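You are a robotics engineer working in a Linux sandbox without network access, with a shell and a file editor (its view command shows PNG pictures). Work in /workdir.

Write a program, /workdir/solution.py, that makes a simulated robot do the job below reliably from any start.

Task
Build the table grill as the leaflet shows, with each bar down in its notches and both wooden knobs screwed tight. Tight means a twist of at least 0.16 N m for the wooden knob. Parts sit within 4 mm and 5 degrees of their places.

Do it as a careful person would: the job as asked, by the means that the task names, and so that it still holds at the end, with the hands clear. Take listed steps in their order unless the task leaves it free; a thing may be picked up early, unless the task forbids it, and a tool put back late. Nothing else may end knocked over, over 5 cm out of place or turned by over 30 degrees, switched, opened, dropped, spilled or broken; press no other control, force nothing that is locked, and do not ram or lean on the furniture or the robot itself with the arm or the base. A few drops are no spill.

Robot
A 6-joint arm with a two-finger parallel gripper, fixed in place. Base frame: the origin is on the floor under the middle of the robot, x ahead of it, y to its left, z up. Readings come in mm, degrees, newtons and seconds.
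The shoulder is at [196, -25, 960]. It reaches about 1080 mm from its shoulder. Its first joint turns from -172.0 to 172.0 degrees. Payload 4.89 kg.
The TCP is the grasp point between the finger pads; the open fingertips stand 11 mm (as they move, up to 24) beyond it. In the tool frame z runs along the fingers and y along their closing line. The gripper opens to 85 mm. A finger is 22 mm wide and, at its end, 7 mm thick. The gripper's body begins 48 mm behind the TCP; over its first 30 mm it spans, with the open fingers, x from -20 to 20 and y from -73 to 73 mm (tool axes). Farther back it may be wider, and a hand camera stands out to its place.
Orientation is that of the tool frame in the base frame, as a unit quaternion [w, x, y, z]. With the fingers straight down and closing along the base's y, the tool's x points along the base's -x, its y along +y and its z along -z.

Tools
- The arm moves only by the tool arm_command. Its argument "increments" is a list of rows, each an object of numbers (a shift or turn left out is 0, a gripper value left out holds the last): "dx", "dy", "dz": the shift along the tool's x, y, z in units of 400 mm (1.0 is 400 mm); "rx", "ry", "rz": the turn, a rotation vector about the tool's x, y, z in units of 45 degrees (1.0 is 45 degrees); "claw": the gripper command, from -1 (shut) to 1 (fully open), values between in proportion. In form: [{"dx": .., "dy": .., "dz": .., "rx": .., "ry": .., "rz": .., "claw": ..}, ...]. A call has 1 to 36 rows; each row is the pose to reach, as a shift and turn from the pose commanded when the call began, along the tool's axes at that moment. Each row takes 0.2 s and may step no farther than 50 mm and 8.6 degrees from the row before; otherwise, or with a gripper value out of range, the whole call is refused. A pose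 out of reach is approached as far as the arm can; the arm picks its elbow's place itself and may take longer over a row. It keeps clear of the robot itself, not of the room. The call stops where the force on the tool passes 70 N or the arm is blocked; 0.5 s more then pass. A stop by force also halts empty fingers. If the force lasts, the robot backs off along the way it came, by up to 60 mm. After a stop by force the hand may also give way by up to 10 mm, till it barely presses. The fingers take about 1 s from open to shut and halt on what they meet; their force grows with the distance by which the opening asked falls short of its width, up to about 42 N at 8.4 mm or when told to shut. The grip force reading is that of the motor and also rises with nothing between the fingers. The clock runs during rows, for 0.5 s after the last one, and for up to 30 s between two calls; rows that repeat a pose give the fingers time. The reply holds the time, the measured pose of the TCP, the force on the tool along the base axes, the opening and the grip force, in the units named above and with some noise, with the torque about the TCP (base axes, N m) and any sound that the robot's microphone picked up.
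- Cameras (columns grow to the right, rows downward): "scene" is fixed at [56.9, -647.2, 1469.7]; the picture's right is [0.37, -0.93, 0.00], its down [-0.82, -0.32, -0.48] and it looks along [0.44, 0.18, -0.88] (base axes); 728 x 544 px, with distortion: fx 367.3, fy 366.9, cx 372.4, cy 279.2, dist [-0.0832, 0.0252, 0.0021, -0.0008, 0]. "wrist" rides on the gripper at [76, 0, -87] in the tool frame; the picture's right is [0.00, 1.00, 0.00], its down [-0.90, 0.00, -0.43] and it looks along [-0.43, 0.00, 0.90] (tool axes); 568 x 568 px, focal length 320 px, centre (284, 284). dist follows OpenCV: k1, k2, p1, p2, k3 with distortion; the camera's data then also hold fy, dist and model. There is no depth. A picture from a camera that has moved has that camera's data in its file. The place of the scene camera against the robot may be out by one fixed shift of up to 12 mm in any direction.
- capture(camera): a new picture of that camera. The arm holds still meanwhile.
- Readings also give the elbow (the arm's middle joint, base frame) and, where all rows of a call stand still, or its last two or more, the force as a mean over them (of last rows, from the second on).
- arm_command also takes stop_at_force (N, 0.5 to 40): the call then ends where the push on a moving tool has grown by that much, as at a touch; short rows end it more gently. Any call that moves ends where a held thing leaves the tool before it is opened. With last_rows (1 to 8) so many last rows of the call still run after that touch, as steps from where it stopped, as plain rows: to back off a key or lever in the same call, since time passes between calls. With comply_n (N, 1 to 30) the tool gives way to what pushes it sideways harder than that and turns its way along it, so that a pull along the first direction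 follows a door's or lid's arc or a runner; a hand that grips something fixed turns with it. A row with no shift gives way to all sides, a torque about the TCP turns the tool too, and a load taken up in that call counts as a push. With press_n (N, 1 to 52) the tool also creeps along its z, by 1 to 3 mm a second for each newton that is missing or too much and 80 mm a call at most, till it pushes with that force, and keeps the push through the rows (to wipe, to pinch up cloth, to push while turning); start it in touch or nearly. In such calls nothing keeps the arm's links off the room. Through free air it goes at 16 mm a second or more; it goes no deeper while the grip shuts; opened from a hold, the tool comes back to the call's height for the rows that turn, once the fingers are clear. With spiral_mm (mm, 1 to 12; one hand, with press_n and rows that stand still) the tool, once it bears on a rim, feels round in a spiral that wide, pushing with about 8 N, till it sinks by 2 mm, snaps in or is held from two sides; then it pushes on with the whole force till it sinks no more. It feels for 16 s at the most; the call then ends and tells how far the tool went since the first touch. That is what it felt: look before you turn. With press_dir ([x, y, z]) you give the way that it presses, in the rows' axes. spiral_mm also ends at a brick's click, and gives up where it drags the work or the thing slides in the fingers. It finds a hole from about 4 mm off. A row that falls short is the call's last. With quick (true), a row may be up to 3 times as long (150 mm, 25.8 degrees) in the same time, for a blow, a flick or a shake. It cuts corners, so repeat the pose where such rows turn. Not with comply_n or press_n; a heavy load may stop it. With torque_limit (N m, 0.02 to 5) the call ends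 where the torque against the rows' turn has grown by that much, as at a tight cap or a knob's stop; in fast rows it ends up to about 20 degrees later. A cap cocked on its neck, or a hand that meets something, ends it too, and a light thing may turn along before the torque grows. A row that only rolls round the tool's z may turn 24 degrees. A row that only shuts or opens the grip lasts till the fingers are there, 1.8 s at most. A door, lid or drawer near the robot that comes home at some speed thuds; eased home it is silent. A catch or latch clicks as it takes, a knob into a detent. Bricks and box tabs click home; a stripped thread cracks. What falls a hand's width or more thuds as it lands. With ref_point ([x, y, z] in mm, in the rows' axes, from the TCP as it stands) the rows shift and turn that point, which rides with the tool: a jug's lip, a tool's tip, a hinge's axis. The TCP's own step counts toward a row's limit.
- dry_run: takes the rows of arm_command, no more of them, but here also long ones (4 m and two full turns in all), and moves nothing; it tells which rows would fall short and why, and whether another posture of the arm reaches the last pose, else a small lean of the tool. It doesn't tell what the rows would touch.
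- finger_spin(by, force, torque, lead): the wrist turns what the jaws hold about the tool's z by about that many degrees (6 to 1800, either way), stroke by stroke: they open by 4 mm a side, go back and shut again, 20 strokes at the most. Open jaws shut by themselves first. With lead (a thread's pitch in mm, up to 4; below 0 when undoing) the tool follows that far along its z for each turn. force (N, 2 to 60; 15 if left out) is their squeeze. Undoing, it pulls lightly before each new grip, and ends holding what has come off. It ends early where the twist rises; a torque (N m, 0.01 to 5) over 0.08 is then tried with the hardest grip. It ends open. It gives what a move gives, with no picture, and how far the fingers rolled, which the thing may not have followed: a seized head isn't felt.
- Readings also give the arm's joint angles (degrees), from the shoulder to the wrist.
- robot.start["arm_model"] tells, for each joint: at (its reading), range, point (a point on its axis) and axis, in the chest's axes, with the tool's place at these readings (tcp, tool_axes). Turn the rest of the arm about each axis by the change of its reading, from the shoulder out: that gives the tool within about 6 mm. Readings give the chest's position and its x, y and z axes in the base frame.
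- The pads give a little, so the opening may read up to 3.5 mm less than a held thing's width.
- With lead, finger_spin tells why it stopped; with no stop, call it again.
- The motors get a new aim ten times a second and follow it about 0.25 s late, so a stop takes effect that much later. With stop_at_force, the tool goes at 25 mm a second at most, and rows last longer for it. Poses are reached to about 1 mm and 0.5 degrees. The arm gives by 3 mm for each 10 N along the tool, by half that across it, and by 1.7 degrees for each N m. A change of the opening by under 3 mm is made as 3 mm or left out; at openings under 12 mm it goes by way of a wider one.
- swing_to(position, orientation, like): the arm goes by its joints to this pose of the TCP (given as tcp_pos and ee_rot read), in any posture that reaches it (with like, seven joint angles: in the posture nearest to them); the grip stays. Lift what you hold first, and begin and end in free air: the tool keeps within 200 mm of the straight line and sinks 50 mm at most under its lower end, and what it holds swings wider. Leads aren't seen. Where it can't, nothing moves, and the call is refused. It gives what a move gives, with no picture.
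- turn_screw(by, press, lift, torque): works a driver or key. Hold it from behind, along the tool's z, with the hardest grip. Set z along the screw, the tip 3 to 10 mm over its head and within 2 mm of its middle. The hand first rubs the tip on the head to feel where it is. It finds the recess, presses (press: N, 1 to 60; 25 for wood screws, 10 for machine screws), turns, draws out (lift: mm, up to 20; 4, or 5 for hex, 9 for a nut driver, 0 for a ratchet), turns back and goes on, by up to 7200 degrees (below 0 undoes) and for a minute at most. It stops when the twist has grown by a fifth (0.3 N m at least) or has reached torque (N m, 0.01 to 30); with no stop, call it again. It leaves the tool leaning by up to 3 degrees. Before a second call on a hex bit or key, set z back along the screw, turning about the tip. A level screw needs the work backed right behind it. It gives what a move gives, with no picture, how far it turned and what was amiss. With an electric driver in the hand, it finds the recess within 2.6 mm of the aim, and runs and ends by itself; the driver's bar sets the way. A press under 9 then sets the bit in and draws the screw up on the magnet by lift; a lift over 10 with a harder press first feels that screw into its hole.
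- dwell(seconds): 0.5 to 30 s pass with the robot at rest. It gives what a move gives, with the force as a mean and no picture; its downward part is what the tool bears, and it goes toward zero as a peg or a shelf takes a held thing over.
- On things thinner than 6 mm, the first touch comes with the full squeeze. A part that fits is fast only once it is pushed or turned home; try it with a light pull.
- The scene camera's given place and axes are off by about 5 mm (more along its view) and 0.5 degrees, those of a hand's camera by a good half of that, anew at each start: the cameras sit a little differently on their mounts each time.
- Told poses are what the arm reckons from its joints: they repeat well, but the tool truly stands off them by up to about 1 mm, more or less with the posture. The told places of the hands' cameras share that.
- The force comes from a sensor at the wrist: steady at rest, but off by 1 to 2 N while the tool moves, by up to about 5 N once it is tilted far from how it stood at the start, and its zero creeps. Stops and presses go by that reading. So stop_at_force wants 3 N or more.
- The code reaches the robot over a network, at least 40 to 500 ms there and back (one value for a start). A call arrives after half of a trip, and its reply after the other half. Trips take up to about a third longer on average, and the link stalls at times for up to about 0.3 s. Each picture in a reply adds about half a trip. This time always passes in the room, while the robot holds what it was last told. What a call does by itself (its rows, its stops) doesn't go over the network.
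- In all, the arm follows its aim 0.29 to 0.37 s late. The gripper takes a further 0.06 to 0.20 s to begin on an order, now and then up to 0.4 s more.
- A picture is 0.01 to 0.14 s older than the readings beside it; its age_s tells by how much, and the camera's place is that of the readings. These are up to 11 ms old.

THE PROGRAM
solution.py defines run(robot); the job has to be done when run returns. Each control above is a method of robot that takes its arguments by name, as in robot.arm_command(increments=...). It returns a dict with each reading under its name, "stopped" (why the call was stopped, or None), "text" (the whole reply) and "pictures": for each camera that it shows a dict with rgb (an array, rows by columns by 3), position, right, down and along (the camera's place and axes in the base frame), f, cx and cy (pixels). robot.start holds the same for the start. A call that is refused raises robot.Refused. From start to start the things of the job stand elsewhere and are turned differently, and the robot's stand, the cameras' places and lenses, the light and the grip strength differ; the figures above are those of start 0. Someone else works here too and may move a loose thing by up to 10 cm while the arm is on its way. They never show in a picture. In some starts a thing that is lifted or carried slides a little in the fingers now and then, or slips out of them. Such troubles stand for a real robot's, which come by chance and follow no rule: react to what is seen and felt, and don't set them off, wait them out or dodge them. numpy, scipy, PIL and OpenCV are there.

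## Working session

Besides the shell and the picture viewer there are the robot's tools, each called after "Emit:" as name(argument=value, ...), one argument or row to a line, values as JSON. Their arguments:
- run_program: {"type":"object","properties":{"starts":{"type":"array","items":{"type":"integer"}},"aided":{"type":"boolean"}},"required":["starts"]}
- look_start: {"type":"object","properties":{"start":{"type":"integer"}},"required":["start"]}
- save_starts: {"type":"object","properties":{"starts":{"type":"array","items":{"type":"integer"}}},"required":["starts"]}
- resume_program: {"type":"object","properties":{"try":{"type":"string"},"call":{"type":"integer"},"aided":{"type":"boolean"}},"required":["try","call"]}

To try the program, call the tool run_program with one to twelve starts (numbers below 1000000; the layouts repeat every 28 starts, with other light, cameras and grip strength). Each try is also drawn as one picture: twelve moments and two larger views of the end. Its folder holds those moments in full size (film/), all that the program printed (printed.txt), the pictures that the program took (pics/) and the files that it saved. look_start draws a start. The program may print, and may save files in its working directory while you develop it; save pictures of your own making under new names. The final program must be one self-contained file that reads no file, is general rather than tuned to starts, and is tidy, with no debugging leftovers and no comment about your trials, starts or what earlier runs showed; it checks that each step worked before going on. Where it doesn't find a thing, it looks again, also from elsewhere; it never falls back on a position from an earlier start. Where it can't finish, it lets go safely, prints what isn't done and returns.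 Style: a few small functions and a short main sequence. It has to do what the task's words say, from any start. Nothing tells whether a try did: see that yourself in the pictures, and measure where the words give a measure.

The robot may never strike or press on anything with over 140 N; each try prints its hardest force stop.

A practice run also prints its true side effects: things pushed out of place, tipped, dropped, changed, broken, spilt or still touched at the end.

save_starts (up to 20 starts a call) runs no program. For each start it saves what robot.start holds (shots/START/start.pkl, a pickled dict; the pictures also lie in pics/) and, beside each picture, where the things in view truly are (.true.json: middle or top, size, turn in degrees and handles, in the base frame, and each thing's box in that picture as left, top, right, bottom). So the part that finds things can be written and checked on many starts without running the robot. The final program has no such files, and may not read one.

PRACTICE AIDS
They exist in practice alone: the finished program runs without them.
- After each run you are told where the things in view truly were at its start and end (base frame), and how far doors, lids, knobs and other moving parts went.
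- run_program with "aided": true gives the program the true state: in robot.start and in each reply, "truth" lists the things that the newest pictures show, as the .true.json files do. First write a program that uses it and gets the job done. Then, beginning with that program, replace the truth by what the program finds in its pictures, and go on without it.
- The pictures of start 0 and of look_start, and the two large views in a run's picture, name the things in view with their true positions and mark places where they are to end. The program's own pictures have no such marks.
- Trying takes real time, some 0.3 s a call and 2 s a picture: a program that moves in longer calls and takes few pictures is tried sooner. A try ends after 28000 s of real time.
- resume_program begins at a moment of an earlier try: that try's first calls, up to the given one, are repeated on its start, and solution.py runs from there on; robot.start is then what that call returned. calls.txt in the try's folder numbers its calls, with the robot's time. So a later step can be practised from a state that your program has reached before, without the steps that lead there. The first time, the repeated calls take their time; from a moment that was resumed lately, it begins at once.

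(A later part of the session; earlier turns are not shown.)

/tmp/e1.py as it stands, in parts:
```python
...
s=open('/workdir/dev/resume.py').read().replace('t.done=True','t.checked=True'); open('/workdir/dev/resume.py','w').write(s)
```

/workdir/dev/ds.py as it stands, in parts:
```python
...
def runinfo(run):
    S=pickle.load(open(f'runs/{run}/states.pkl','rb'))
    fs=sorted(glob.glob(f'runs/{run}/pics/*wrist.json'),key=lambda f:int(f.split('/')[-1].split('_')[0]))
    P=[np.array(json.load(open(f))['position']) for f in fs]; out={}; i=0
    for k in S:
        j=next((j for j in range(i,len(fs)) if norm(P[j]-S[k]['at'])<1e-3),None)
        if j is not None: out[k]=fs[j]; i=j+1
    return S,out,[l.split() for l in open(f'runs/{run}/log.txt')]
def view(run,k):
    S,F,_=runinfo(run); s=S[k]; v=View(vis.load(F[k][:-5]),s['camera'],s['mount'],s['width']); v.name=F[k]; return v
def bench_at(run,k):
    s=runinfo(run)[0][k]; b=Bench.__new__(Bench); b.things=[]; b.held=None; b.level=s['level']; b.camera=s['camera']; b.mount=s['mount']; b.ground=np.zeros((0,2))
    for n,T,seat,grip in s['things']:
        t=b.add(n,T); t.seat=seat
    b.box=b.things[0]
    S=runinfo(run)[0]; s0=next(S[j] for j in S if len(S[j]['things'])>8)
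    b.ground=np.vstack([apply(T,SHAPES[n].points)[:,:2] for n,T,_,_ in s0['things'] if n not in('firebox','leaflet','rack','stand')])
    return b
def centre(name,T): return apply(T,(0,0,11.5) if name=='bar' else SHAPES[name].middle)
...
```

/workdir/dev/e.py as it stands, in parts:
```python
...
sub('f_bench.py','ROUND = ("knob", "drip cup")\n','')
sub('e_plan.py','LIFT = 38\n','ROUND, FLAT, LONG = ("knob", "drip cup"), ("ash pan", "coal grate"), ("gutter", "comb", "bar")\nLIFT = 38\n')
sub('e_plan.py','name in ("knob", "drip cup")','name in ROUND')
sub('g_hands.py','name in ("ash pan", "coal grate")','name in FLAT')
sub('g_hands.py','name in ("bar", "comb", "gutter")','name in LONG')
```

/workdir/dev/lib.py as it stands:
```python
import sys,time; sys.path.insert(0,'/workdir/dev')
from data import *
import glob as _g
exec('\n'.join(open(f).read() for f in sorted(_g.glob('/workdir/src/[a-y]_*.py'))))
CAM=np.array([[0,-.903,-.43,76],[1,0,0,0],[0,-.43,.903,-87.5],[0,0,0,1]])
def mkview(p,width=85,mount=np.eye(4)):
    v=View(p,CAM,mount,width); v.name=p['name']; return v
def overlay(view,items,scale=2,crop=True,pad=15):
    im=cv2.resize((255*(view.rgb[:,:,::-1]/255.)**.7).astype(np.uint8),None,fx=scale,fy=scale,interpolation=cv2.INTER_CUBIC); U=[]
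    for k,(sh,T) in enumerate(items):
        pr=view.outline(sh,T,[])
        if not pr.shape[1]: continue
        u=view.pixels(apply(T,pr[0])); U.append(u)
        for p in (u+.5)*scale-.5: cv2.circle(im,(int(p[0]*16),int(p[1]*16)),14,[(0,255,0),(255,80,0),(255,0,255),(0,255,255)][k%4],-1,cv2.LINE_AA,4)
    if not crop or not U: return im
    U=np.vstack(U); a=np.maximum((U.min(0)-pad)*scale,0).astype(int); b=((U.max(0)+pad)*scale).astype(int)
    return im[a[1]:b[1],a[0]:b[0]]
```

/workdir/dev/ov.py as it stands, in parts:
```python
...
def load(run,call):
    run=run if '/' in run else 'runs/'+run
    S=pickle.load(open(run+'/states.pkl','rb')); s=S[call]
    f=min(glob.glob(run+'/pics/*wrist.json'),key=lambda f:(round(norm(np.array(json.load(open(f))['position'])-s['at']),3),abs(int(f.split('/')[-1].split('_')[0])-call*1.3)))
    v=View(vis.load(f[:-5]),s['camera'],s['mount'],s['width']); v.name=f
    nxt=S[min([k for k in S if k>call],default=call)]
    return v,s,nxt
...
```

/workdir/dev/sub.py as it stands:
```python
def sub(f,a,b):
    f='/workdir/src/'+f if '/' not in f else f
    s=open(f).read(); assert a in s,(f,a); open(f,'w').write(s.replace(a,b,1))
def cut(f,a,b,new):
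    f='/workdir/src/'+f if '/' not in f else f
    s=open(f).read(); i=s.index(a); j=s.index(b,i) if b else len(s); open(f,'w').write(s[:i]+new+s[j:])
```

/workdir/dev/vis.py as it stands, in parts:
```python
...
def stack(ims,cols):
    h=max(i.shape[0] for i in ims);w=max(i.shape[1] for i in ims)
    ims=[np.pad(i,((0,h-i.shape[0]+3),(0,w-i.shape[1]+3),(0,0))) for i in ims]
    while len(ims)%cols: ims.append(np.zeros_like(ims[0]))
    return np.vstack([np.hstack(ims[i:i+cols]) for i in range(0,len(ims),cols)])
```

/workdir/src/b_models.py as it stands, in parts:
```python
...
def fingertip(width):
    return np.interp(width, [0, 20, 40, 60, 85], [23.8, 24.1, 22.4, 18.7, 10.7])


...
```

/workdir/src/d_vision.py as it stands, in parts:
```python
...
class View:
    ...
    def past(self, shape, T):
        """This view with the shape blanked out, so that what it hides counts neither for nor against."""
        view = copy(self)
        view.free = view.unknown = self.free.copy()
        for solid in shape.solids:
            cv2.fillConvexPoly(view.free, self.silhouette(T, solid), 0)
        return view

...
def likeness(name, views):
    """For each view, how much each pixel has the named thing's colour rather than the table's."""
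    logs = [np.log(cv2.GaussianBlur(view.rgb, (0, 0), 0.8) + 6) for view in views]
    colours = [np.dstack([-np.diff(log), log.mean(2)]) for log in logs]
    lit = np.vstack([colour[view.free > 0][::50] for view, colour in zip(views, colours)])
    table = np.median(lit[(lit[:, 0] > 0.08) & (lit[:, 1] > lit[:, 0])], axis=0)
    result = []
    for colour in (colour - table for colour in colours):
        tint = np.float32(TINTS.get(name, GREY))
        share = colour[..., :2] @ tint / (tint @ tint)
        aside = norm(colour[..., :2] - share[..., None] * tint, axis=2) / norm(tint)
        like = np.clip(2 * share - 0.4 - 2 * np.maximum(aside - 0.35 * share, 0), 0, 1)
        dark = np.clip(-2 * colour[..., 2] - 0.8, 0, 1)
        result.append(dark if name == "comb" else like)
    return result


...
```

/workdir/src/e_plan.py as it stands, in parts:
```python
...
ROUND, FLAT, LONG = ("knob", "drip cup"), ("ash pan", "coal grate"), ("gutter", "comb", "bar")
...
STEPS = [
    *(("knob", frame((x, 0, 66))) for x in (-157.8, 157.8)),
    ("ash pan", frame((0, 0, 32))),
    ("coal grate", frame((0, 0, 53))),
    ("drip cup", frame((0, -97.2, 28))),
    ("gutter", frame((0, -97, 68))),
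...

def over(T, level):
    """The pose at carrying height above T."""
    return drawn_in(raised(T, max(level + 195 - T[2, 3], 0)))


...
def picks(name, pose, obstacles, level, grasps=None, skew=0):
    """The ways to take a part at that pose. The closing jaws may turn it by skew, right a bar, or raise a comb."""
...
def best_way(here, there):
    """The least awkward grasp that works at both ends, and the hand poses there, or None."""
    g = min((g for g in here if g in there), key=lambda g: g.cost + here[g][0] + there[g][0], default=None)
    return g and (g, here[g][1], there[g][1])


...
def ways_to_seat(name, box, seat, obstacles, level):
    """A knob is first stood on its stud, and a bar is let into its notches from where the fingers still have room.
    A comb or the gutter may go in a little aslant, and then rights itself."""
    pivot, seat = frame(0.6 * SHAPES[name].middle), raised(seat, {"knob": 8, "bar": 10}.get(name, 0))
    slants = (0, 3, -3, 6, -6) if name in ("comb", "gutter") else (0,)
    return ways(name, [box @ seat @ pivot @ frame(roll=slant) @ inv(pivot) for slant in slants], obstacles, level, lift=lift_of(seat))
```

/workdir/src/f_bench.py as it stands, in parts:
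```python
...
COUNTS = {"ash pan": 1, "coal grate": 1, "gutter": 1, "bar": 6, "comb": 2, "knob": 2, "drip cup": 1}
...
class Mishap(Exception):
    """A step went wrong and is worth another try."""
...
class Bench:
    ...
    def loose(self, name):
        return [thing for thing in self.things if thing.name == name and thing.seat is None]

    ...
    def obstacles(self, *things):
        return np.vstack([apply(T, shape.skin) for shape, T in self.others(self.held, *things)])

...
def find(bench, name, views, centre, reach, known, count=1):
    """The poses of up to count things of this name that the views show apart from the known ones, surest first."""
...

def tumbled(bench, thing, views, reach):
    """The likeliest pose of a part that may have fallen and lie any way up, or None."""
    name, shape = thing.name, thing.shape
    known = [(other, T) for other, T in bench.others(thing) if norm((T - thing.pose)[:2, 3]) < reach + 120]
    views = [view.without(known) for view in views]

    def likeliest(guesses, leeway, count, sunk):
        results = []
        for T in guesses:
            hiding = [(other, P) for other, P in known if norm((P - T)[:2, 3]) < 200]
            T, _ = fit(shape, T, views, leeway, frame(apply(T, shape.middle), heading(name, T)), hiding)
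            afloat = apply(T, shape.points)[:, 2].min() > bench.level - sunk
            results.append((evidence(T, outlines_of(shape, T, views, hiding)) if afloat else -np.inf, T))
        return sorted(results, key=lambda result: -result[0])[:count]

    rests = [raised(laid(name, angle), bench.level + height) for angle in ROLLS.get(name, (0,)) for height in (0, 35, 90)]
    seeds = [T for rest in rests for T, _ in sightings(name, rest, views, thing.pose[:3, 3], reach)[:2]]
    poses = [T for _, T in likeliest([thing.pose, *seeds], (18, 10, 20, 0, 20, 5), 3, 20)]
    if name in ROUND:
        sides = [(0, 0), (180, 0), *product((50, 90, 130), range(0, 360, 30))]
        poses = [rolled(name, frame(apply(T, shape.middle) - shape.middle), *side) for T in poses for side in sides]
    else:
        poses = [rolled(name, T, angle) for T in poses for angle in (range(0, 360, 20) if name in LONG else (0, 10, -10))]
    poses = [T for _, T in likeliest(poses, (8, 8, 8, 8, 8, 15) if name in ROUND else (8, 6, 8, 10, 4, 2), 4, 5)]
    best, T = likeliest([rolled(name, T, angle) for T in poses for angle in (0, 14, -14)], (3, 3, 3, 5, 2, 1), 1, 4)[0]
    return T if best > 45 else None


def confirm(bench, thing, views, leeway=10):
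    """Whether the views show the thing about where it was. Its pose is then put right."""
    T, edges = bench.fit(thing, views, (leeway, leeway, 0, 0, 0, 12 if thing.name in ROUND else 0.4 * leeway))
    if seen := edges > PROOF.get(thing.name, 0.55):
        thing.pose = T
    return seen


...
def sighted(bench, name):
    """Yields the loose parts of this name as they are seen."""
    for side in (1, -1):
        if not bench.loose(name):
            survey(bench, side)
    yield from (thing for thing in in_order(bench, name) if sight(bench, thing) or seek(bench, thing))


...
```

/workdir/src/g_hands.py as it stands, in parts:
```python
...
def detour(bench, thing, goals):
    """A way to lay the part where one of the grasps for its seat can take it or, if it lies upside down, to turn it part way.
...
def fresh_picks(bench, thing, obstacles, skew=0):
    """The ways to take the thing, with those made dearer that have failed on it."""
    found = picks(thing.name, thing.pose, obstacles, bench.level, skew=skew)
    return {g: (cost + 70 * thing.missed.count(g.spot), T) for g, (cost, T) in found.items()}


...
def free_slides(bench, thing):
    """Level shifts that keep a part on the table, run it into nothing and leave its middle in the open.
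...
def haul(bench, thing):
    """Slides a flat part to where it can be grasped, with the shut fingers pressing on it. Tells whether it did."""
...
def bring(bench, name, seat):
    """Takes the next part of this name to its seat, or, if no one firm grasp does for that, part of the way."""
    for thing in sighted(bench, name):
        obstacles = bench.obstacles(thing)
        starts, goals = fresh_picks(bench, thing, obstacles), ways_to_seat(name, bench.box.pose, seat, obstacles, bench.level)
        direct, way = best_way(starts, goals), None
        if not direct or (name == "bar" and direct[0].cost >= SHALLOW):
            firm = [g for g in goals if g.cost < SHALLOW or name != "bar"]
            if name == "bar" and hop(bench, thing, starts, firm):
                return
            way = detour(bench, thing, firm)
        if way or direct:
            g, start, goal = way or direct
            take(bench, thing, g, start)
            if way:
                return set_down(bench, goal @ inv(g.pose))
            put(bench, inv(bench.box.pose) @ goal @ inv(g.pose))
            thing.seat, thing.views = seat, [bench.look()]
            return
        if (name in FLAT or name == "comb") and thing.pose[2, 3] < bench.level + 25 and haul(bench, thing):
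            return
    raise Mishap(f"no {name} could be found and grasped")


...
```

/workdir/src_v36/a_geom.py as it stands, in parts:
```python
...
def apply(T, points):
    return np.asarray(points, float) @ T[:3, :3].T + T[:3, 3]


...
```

View /workdir/dev/t.png

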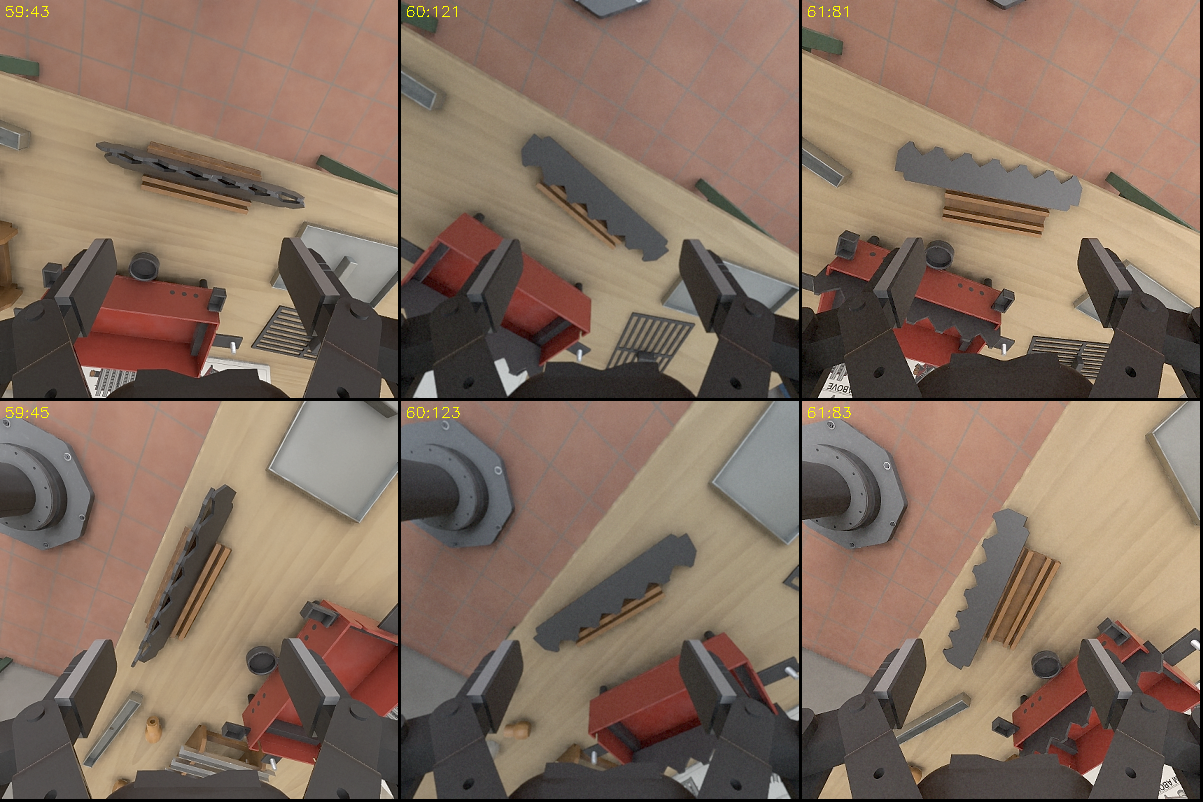

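```bash
cd /workdir && export OMP_NUM_THREADS=1 OPENBLAS_NUM_THREADS=1 && cat > dev/dt3.py <<'E'
from ds import *
import lib
src=open('src/f_bench.py').read(); i=src.index('def tumbled'); j=src.index('def confirm(')
code=src[i:j].replace("        return sorted(results, key","        print('  ',len(results),[f'{e:.0f}:{centre(name,T).round()}/{np.degrees(np.arccos(T[2,2]*.9999)):.0f}' for e,T in sorted(results,key=lambda r:-r[0])[:4]]); LAST[:]=[max(results,key=lambda r:r[0])[1]]\n        return sorted(results, key")
LAST=[]; exec(code); ims=[]
for a in sys.argv[1:]:
    run,last,n=a.split(':'); last=int(last); S=runinfo(run)[0]; ks=[k for k in S if k<=last][-3:]; nxt=min(k for k in S if k>last)
    b=bench_at(run,ks[-1]); b2=bench_at(run,nxt); cen=apply(view(run,ks[0]).pose,(0,0,300))
    i=min((i for i,t in enumerate(b.things) if t.name.split()[-1]==n and t.seat is None),key=lambda i:norm((b.things[i].pose[:3,3]-cen)[:2])); t=b.things[i]
    for o,o2 in zip(b.things,b2.things):
        if o is not t: o.pose=o2.pose
    print(a); V=[view(run,k) for k in ks]; T=tumbled(b,t,V,330); print(T is not None)
    for v in V[:2]: ims.append(overlay(v,[(t.shape,LAST[0]),*[(o.shape,o.pose) for o in b.loose('stand')]],1.3))
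cv2.imwrite('dev/t.png',vis.stack(ims,4))
E
python3 dev/dt3.py 044_start60:125:comb 044_start61:85:comb
```

```text
044_start60:125:comb
   31 ['-2:[747.  94. 814.]/5', '-4:[792.  37. 791.]/15', '-5:[769. 100. 810.]/36', '-5:[755.  92. 829.]/14']
   54 ['-3:[765. 103. 806.]/18', '-3:[747.  93. 813.]/5', '-6:[769. 100. 810.]/36', '-6:[759.  93. 813.]/146']
   12 ['-2:[765. 103. 806.]/18', '-3:[747.  93. 813.]/5', '-3:[748.  93. 816.]/9', '-4:[761.  93. 815.]/144']
False
044_start61:85:comb
   31 ['-32:[809. 137. 766.]/95', '-36:[805. 135. 769.]/95', '-54:[814. 222. 794.]/95', '-59:[815. 233. 787.]/95']
   54 ['-30:[809. 137. 765.]/95', '-31:[809. 138. 774.]/96', '-32:[809. 139. 776.]/97', '-32:[810. 138. 767.]/113']
   12 ['-30:[808. 135. 768.]/120', '-30:[809. 137. 765.]/94', '-31:[810. 137. 766.]/109', '-31:[810. 140. 768.]/100']
False
```

View /workdir/dev/t.png

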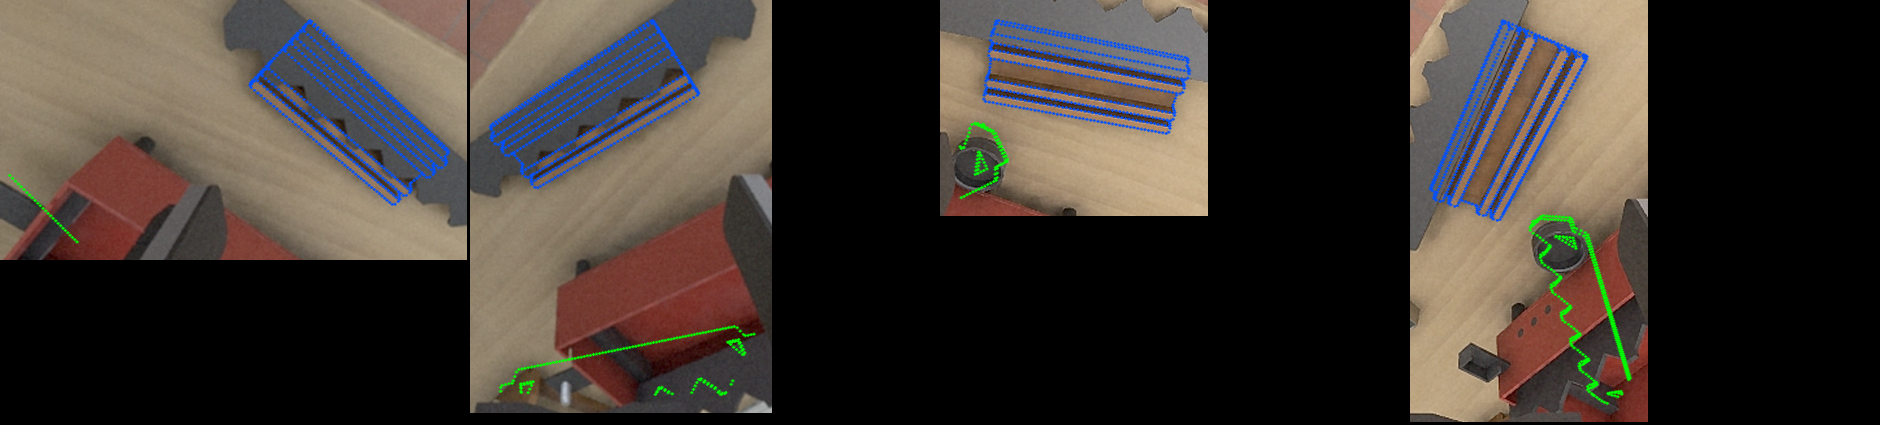

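```bash
cd /workdir && export OMP_NUM_THREADS=1 OPENBLAS_NUM_THREADS=1 && python3 - <<'E'
import sys; sys.path.insert(0,'dev')
from sub import *
sub('d_vision.py','''dark = np.clip(-2 * colour[..., 2] - 0.8, 0, 1)''','''dark = np.clip(0.8 * like - 2 * colour[..., 2] - 0.8, 0, 1)''')
E
python3 dev/dt3.py 044_start60:125:comb 044_start61:85:comb 044_start57:47:comb 044_start57:100:comb 044_start60:47:comb 044_start68:47:comb 044_start59:47:comb| grep -v '^   [35]' | cut -c1-150
cat > dev/s2.py <<'E'
from ds import *
# the survey's finds on recorded sweeps
for run in sys.argv[2:]:
    S=runinfo(run)[0]; ks=sorted(S); k0=next(k for k in ks if len(S[k]['things'])>8); b=bench_at(run,k0)
    def V(k):
        v=view(run,k); v.pose=v.told@b.mount; return v
    sw=[V(k).past(b.box.shape,b.box.pose) for k in ks[5:14]]; n=sys.argv[1]
    order=list(COUNTS); known=[(t.shape,t.pose) for t in b.things if t.name in('firebox','leaflet','rack') or t.name in order[:order.index(n)]]
    F=find(b,n,sw,b.box.pose[:3,3],800,known,COUNTS[n])
    print(run[9:],[round(min(norm(centre(n,T)-centre(n,t.pose)) for t in b.loose(n))) for T in F],end='; ',flush=True)
E
python3 dev/s2.py comb $(cd runs; ls -d 04[1-4]_start*)
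```

```text
044_start60:125:comb
   12 ['216:[557. 283. 769.]/87', '216:[557. 283. 769.]/87', '213:[557. 283. 769.]/89', '213:[557. 283. 769.]/89']
True
044_start61:85:comb
   12 ['272:[579. 224. 763.]/114', '272:[579. 224. 763.]/114', '272:[579. 224. 763.]/114', '272:[579. 224. 763.]/114']
True
044_start57:47:comb
   12 ['99:[666. 106. 781.]/54', '98:[666. 106. 781.]/54', '98:[666. 106. 781.]/54', '98:[666. 106. 781.]/54']
True
044_start57:100:comb
   12 ['124:[664. 147. 770.]/90', '124:[664. 147. 770.]/90', '124:[664. 147. 770.]/90', '123:[664. 147. 770.]/90']
True
044_start60:47:comb
   12 ['241:[623. 259. 756.]/100', '241:[623. 259. 756.]/100', '240:[623. 259. 756.]/100', '238:[623. 259. 756.]/100']
True
044_start68:47:comb
   12 ['216:[563. 150. 781.]/7', '216:[563. 150. 781.]/7', '216:[563. 150. 781.]/7', '216:[563. 150. 781.]/7']
True
044_start59:47:comb
   12 ['95:[632. 191. 779.]/33', '95:[632. 191. 779.]/33', '95:[632. 191. 779.]/33', '95:[632. 191. 779.]/33']
True
39 [0, 0]; 43 [0, 0]; 45 [0, 0]; 47 [0, 0]; 48 [0, 0]; 49 [0, 0]; 30 [0, 0]; 42 [0, 0]; 51 [0, 0]; 52 [0, 0]; 53 [0, 0]; 55 [0, 0]; 35 [0, 0]; 44 [0, 0]; 46 [0, 0]; 50 [0, 0]; 54 [0, 0]; 80 [0, 0]; 57 [0, 0]; 59 [0, 0]; 60 [0, 0]; 61 [0, 0]; 65 [0, 0]; 66 [0, 0]; 68 [0, 0]; 69 [0, 0]; 
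```

```bash
cd /workdir && export OMP_NUM_THREADS=1 OPENBLAS_NUM_THREADS=1 && python3 - <<'E'
import sys; sys.path.insert(0,'dev')
from sub import *
sub('g_hands.py','''    """The ways to take the thing, with those made dearer that have failed on it."""
    found = picks(thing.name, thing.pose, obstacles, bench.level, skew=skew)
    return {g: (cost + 70 * thing.missed.count(g.spot), T) for g, (cost, T) in found.items()}''','''    """The ways to take the thing and nothing else, with those made dearer that have failed on it."""
    found = picks(thing.name, thing.pose, obstacles, bench.level, skew=skew)
    return {g: (cost + 70 * thing.missed.count(g.spot), T) for g, (cost, T) in found.items() if not between_pads(g, T, obstacles)}''')
sub('e_plan.py','''def over(T, level):''','''def between_pads(g, T, points):
    """Whether any of the points would lie well between the pads in the grasp at T."""
    return (abs(apply(inv(T), points) - (0, 0, fingertip(g.width) - 19)) < (9, g.opening / 2, 16)).all(1).any()


def over(T, level):''')
E
cat > dev/k4.py <<'E'
from ds import *
L=lambda T:round(np.degrees(np.arccos(-T[2,2]*.99999)))
for a in sys.argv[1:]:
    run,last,n=a.split(':'); last=int(last); S=runinfo(run)[0]; ks=[k for k in S if k<=last][-3:]; nxt=min(k for k in S if k>last)
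    b=bench_at(run,ks[-1]); b2=bench_at(run,nxt); cen=apply(view(run,ks[0]).pose,(0,0,300))
    i=min((i for i,t in enumerate(b.things) if t.name.split()[-1]==n and t.seat is None),key=lambda i:norm((b.things[i].pose[:3,3]-cen)[:2])); t=b.things[i]
    for o,o2 in zip(b.things,b2.things):
        if o is not t: o.pose=o2.pose
    t.pose=tumbled(b,t,[view(run,k) for k in ks],330); seat=next(s for m,s in STEPS if m==t.name and not any(x.seat is not None and np.allclose(x.seat,s) for x in b.things))
    for t in [t,*(x for x in b.loose(t.name) if x is not t)]:
        obs=b.obstacles(t); starts=fresh_picks(b,t,obs); goals=ways_to_seat(t.name,b.box.pose,seat,obs,b.level); d=best_way(starts,goals)
        print(a,'starts',len(starts),'goals',len(goals),'direct',d and (d[0].cost,d[0].width,d[0].opening,L(d[1])),end=' ')
        if not d:
            d=detour(b,t,goals); print('detour',d and (d[0].cost,round(d[0].width),L(d[1]),L(d[2])),end=' ')
            if not d: print('slides',[s[:2,3].round() for s in free_slides(b,t) if picks(t.name,s@t.pose,obs,b.level)][:3],end='')
        print(flush=True)
E
python3 dev/k4.py 044_start60:125:comb 044_start61:85:comb 044_start57:47:comb 044_start59:47:comb 044_start57:181:comb 044_start65:66:comb 039_start3:109:knob; awk '$1>=47 && $1<=53' runs/044_start57/log.txt | cut -c1-150
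```

```text
044_start60:125:comb starts 6 goals 84 direct None detour (100.0, 51, 3, 0) 
044_start61:85:comb starts 0 goals 84 direct None detour None slides [array([ 22., -98.]), array([  28., -127.]), array([  35., -156.])]
044_start57:47:comb starts 0 goals 84 direct None detour None slides [array([ 62., -32.]), array([59., 38.]), array([   5., -100.])]
044_start57:47:comb starts 25 goals 84 direct (100.0, 4, 14, 0) 
044_start59:47:comb starts 0 goals 84 direct None detour None slides [array([   4., -160.]), array([   5., -190.])]
044_start59:47:comb starts 14 goals 84 direct (100.0, 4, 14, 20) 
044_start57:181:comb starts 15 goals 84 direct (90.0, 4, 56, 59) 
044_start65:66:comb starts 15 goals 84 direct (90.0, 4, 56, 59) 
044_start65:66:comb starts 84 goals 84 direct (0.0, 4, 14, 0) 
039_start3:109:knob starts 2 goals 14 direct None detour (2, 32, 11, 35) 
 47  137   fit comb 3 12 0.51 [-10.5  -0.7  -0.   -0.   -0.    0.9]  true[ 3.3 -0.5 -0.8] tilt8
 47  137   fit stand 3 18 0.25 [ 0.6  0.4  0.  -0.   0.   0.8]  
 47  137 find_holder [664.9 114.7] cpu1
 47  137 tumbled true[1.4,-0.6,-0.3],tilt54/54 cpu26
 47  137 sight comb True true[ 1.4 -0.6 -0.3] tilt54 cpu27
 47  137 detour comb goals 84 found True cpu4
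 47  137   grasp 84 w48.21776491207585 lean 4 slant -4 q6 84
 47  137 take comb  
 51  177   fit comb 1 4 0.67 [ 0.   0.1  0.2 -0.   0.  -0. ]  true[ 1.4 -0.8 -0.5] tilt54
 51  177   fit comb 4 4 0.64 [ 0.   0.   0.1 -0.  -0.  -0. ]  true[ 1.4 -0.7 -0.4] tilt54
 52  182     arm_co stop_a=5 [665.9 103.7 791.5] F [ 0.4 -0.3  0.6] Mz -0.03 w 58.5 
 53  188     arm_co [666.3 104.2 794.8] F [-1.1 -1.   8. ] Mz -0.02 w 35.9 
 53  188 !! MISHAP take the jaws missed the comb
 53  188 build_in comb 
```

```bash
cd /workdir && export OMP_NUM_THREADS=1 OPENBLAS_NUM_THREADS=1 && python3 - <<'E'
import sys; sys.path.insert(0,'dev')
from sub import *
sub('g_hands.py','''    for thing in sighted(bench, name):
        obstacles = bench.obstacles(thing)
''','''    stuck = []
    for thing in sighted(bench, name):
        obstacles = bench.obstacles(thing)
''')
sub('g_hands.py','''        if (name in FLAT or name == "comb") and thing.pose[2, 3] < bench.level + 25 and haul(bench, thing):
            return
    raise Mishap(f"no {name} could be found and grasped")''','''        if name in (*FLAT, "comb") and thing.pose[2, 3] < bench.level + 25:
            stuck.append(thing)
    if not any(haul(bench, thing) for thing in stuck):
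        raise Mishap(f"no {name} could be found and grasped")''')
E
cat > dev/chk.py <<'E'
# final errors of the parts against the firebox (aided runs): worst |dx|,|dy|,|dz|,yaw,tilt per kind
import pickle,sys,glob,numpy as np
W={'ash pan':[(0,0,791)],'coal grate':[(0,0,813)],'drip cup':[(0,-97.2,793)],'fat gutter':[(0,-97.3,827)],'notched comb':[(0,-50,834),(0,50,839)],'wooden knob':[(-157.8,0,839),(157.8,0,839)],'grill bar':[(x,0,853) for x in(-95,-57,-19,19,57,95)]}
for d in sorted(glob.glob(f'runs/{sys.argv[1]}_start*')):
    S=pickle.load(open(d+'/states.pkl','rb')); s=S[max(S)]; L=s['truth']; fb=[t for t in L if 'firebox' in t['name']]
    if not fb: print(d,'no firebox'); continue
    B=s['box']; R=B[:2,:2]; o=np.array(fb[0]['centre'][:2])+24.5*R[:,1]; out=[]; yaw=np.degrees(np.arctan2(R[1,0],R[0,0]))
    for n,P in W.items():
        E=[]
        for t in L:
            if t['name']==n:
                p=np.r_[(np.array(t['centre'][:2])-o)@R,t['centre'][2]]; e=min((p-q for q in P),key=np.linalg.norm)
                E.append([np.linalg.norm(e),0 if 'knob' in n or 'cup' in n else abs((t['yaw']-yaw+90)%180-90),t['tilt']])
        m=np.max(E,0) if E else [-1]*3; out.append(f"{n.split()[-1][:3]}{len(E) if len(E)!=len(P) else ''} {m[0]:.1f}/{m[1]:.0f}/{m[2]:.0f}")
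    print(d[5:],*out,sep='  ')
E
for r in 041 042 043; do python3 dev/chk.py $r; done
```

```text
041_start39  pan 0.7/0/0  gra 0.7/0/0  cup 0.8/0/0  gut 0.6/0/0  com 0.7/0/0  kno 1.0/0/0  bar 1.0/1/3
041_start43  pan 2.8/0/0  gra 0.6/1/0  cup 0.3/0/0  gut 1.5/0/0  com 0.6/1/0  kno 1.4/0/0  bar 1.2/1/3
041_start45  pan 1.2/0/0  gra 1.2/0/0  cup 0.9/0/0  gut 0.9/0/0  com 1.1/0/0  kno 0.8/0/0  bar 0.8/1/3
041_start47  pan 0.6/0/0  gra 2.5/0/0  cup 1.1/0/0  gut 0.2/0/0  com 1.4/1/0  kno 1.4/0/0  bar 1.4/0/3
041_start48  pan 0.7/0/0  gra 1.6/0/0  cup 0.6/0/0  gut 1.7/0/0  com 1.7/0/0  kno 0.9/0/0  bar 1.6/0/3
041_start49  pan 0.7/1/0  gra 0.7/0/0  cup 0.6/0/0  gut 1.3/0/0  com 0.7/0/0  kno 0.8/0/0  bar 1.7/1/3
042_start30  pan 0.5/0/0  gra 1.1/1/0  cup 0.7/0/0  gut 1.2/0/0  com 1.0/0/0  kno 0.3/0/0  bar 1.2/1/3
042_start42  pan 0.2/0/0  gra 0.9/0/0  cup 0.3/0/0  gut 1.2/0/0  com 0.9/0/0  kno 0.9/0/0  bar 2.0/1/3
042_start51  pan 0.6/0/0  gra 0.8/0/0  cup 1.2/0/0  gut 0.4/0/0  com 0.9/0/0  kno 0.4/0/0  bar 1.1/0/3
042_start52  pan 412.0/26/0  gra 371.4/21/0  cup 233.6/0/0  gut 290.1/1/0  com 187.6/6/0  kno 376.9/0/90  bar 342.0/9/0
042_start53  pan 0.7/1/0  gra 0.7/1/0  cup 0.8/0/0  gut 0.8/1/0  com 0.9/1/0  kno 1.0/0/0  bar 1.2/1/3
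042_start55  pan 1.5/1/0  gra 0.4/0/0  cup 0.4/0/0  gut 0.5/0/0  com 0.6/0/0  kno 0.8/0/0  bar 0.5/0/3
043_start35  pan 0.7/0/0  gra 1.2/0/0  cup 1.4/0/0  gut 1.5/0/0  com 1.3/0/0  kno 1.0/0/0  bar 1.7/0/3
043_start44  pan 0.6/0/0  gra 0.6/0/0  cup 1.2/0/0  gut 1.5/0/0  com 0.7/0/0  kno 0.7/0/0  bar 0.8/0/3
043_start46  pan 0.7/0/0  gra 2.0/0/0  cup 0.1/0/0  gut 0.9/0/0  com 0.9/0/0  kno 0.5/0/0  bar 1.2/1/3
043_start50  pan 1.3/0/0  gra 0.8/1/0  cup 1.0/0/0  gut 0.0/0/0  com 1.0/1/0  kno 0.4/0/0  bar 1.9/0/3
043_start54  pan 1.0/0/0  gra 2.3/0/0  cup 0.9/0/0  gut 1.6/0/0  com 0.8/0/0  kno 1.3/0/0  bar 1.7/0/3
043_start80  pan 0.9/0/0  gra 0.6/0/0  cup 1.5/0/0  gut 0.6/0/0  com 0.9/0/0  kno 1.0/0/0  bar 1.3/0/3
```

```bash
cd /workdir && cp -r src src_v44 && cat src/*.py > /tmp/all.py && python3 -m pyflakes /tmp/all.py 2>&1 | head; python3 -m black --version 2>&1 | head -1; awk 'length>120{n++} END{print n, NR}' /tmp/all.py; grep -c '^def \|^    def ' /tmp/all.py; python3 - <<'E'
import ast,re
s=open('/tmp/all.py').read(); t=ast.parse(s)
names=[n.name for n in ast.walk(t) if isinstance(n,(ast.FunctionDef,ast.ClassDef))]+[x.id for n in t.body if isinstance(n,ast.Assign) for y in n.targets for x in ast.walk(y) if isinstance(x,ast.Name)]
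print([n for n in names if len(re.findall(r'\b'+n+r'\b',s))<2])
print(sorted(((n.end_lineno-n.lineno+1,n.name) for n in ast.walk(t) if isinstance(n,ast.FunctionDef)),reverse=True)[:14])
E
grep -nE '.{121,}' src/*.py | cut -d: -f1,2 | tr '\n' ' ' | sed 's/src\///g; s/_[a-z]*\.py//g'
```

```text
python3.13: No module named pyflakes
python3.13: No module named black
53 1474
147
[]
[(26, 'tumbled'), (24, 'bring'), (23, '__init__'), (22, 'haul'), (21, 'fit'), (19, 'tighten'), (19, 'sightings'), (17, 'sight'), (17, 'find_firebox'), (16, 'put'), (16, 'pulls'), (16, 'lower'), (16, 'inspect'), (16, 'hop')]
b:136 b:152 c:100 d:7 d:101 d:191 d:192 d:194 d:227 d:240 e:56 e:73 e:77 e:78 e:79 e:80 e:132 e:154 e:181 f:55 f:78 f:104 f:111 f:129 f:141 f:154 f:155 f:182 f:213 f:220 f:289 g:22 g:49 g:93 g:106 g:156 g:162 g:176 g:177 g:186 g:195 g:211 g:215 g:219 g:220 g:225 g:253 g:255 g:260 g:263 g:279 g:303 g:358 
```

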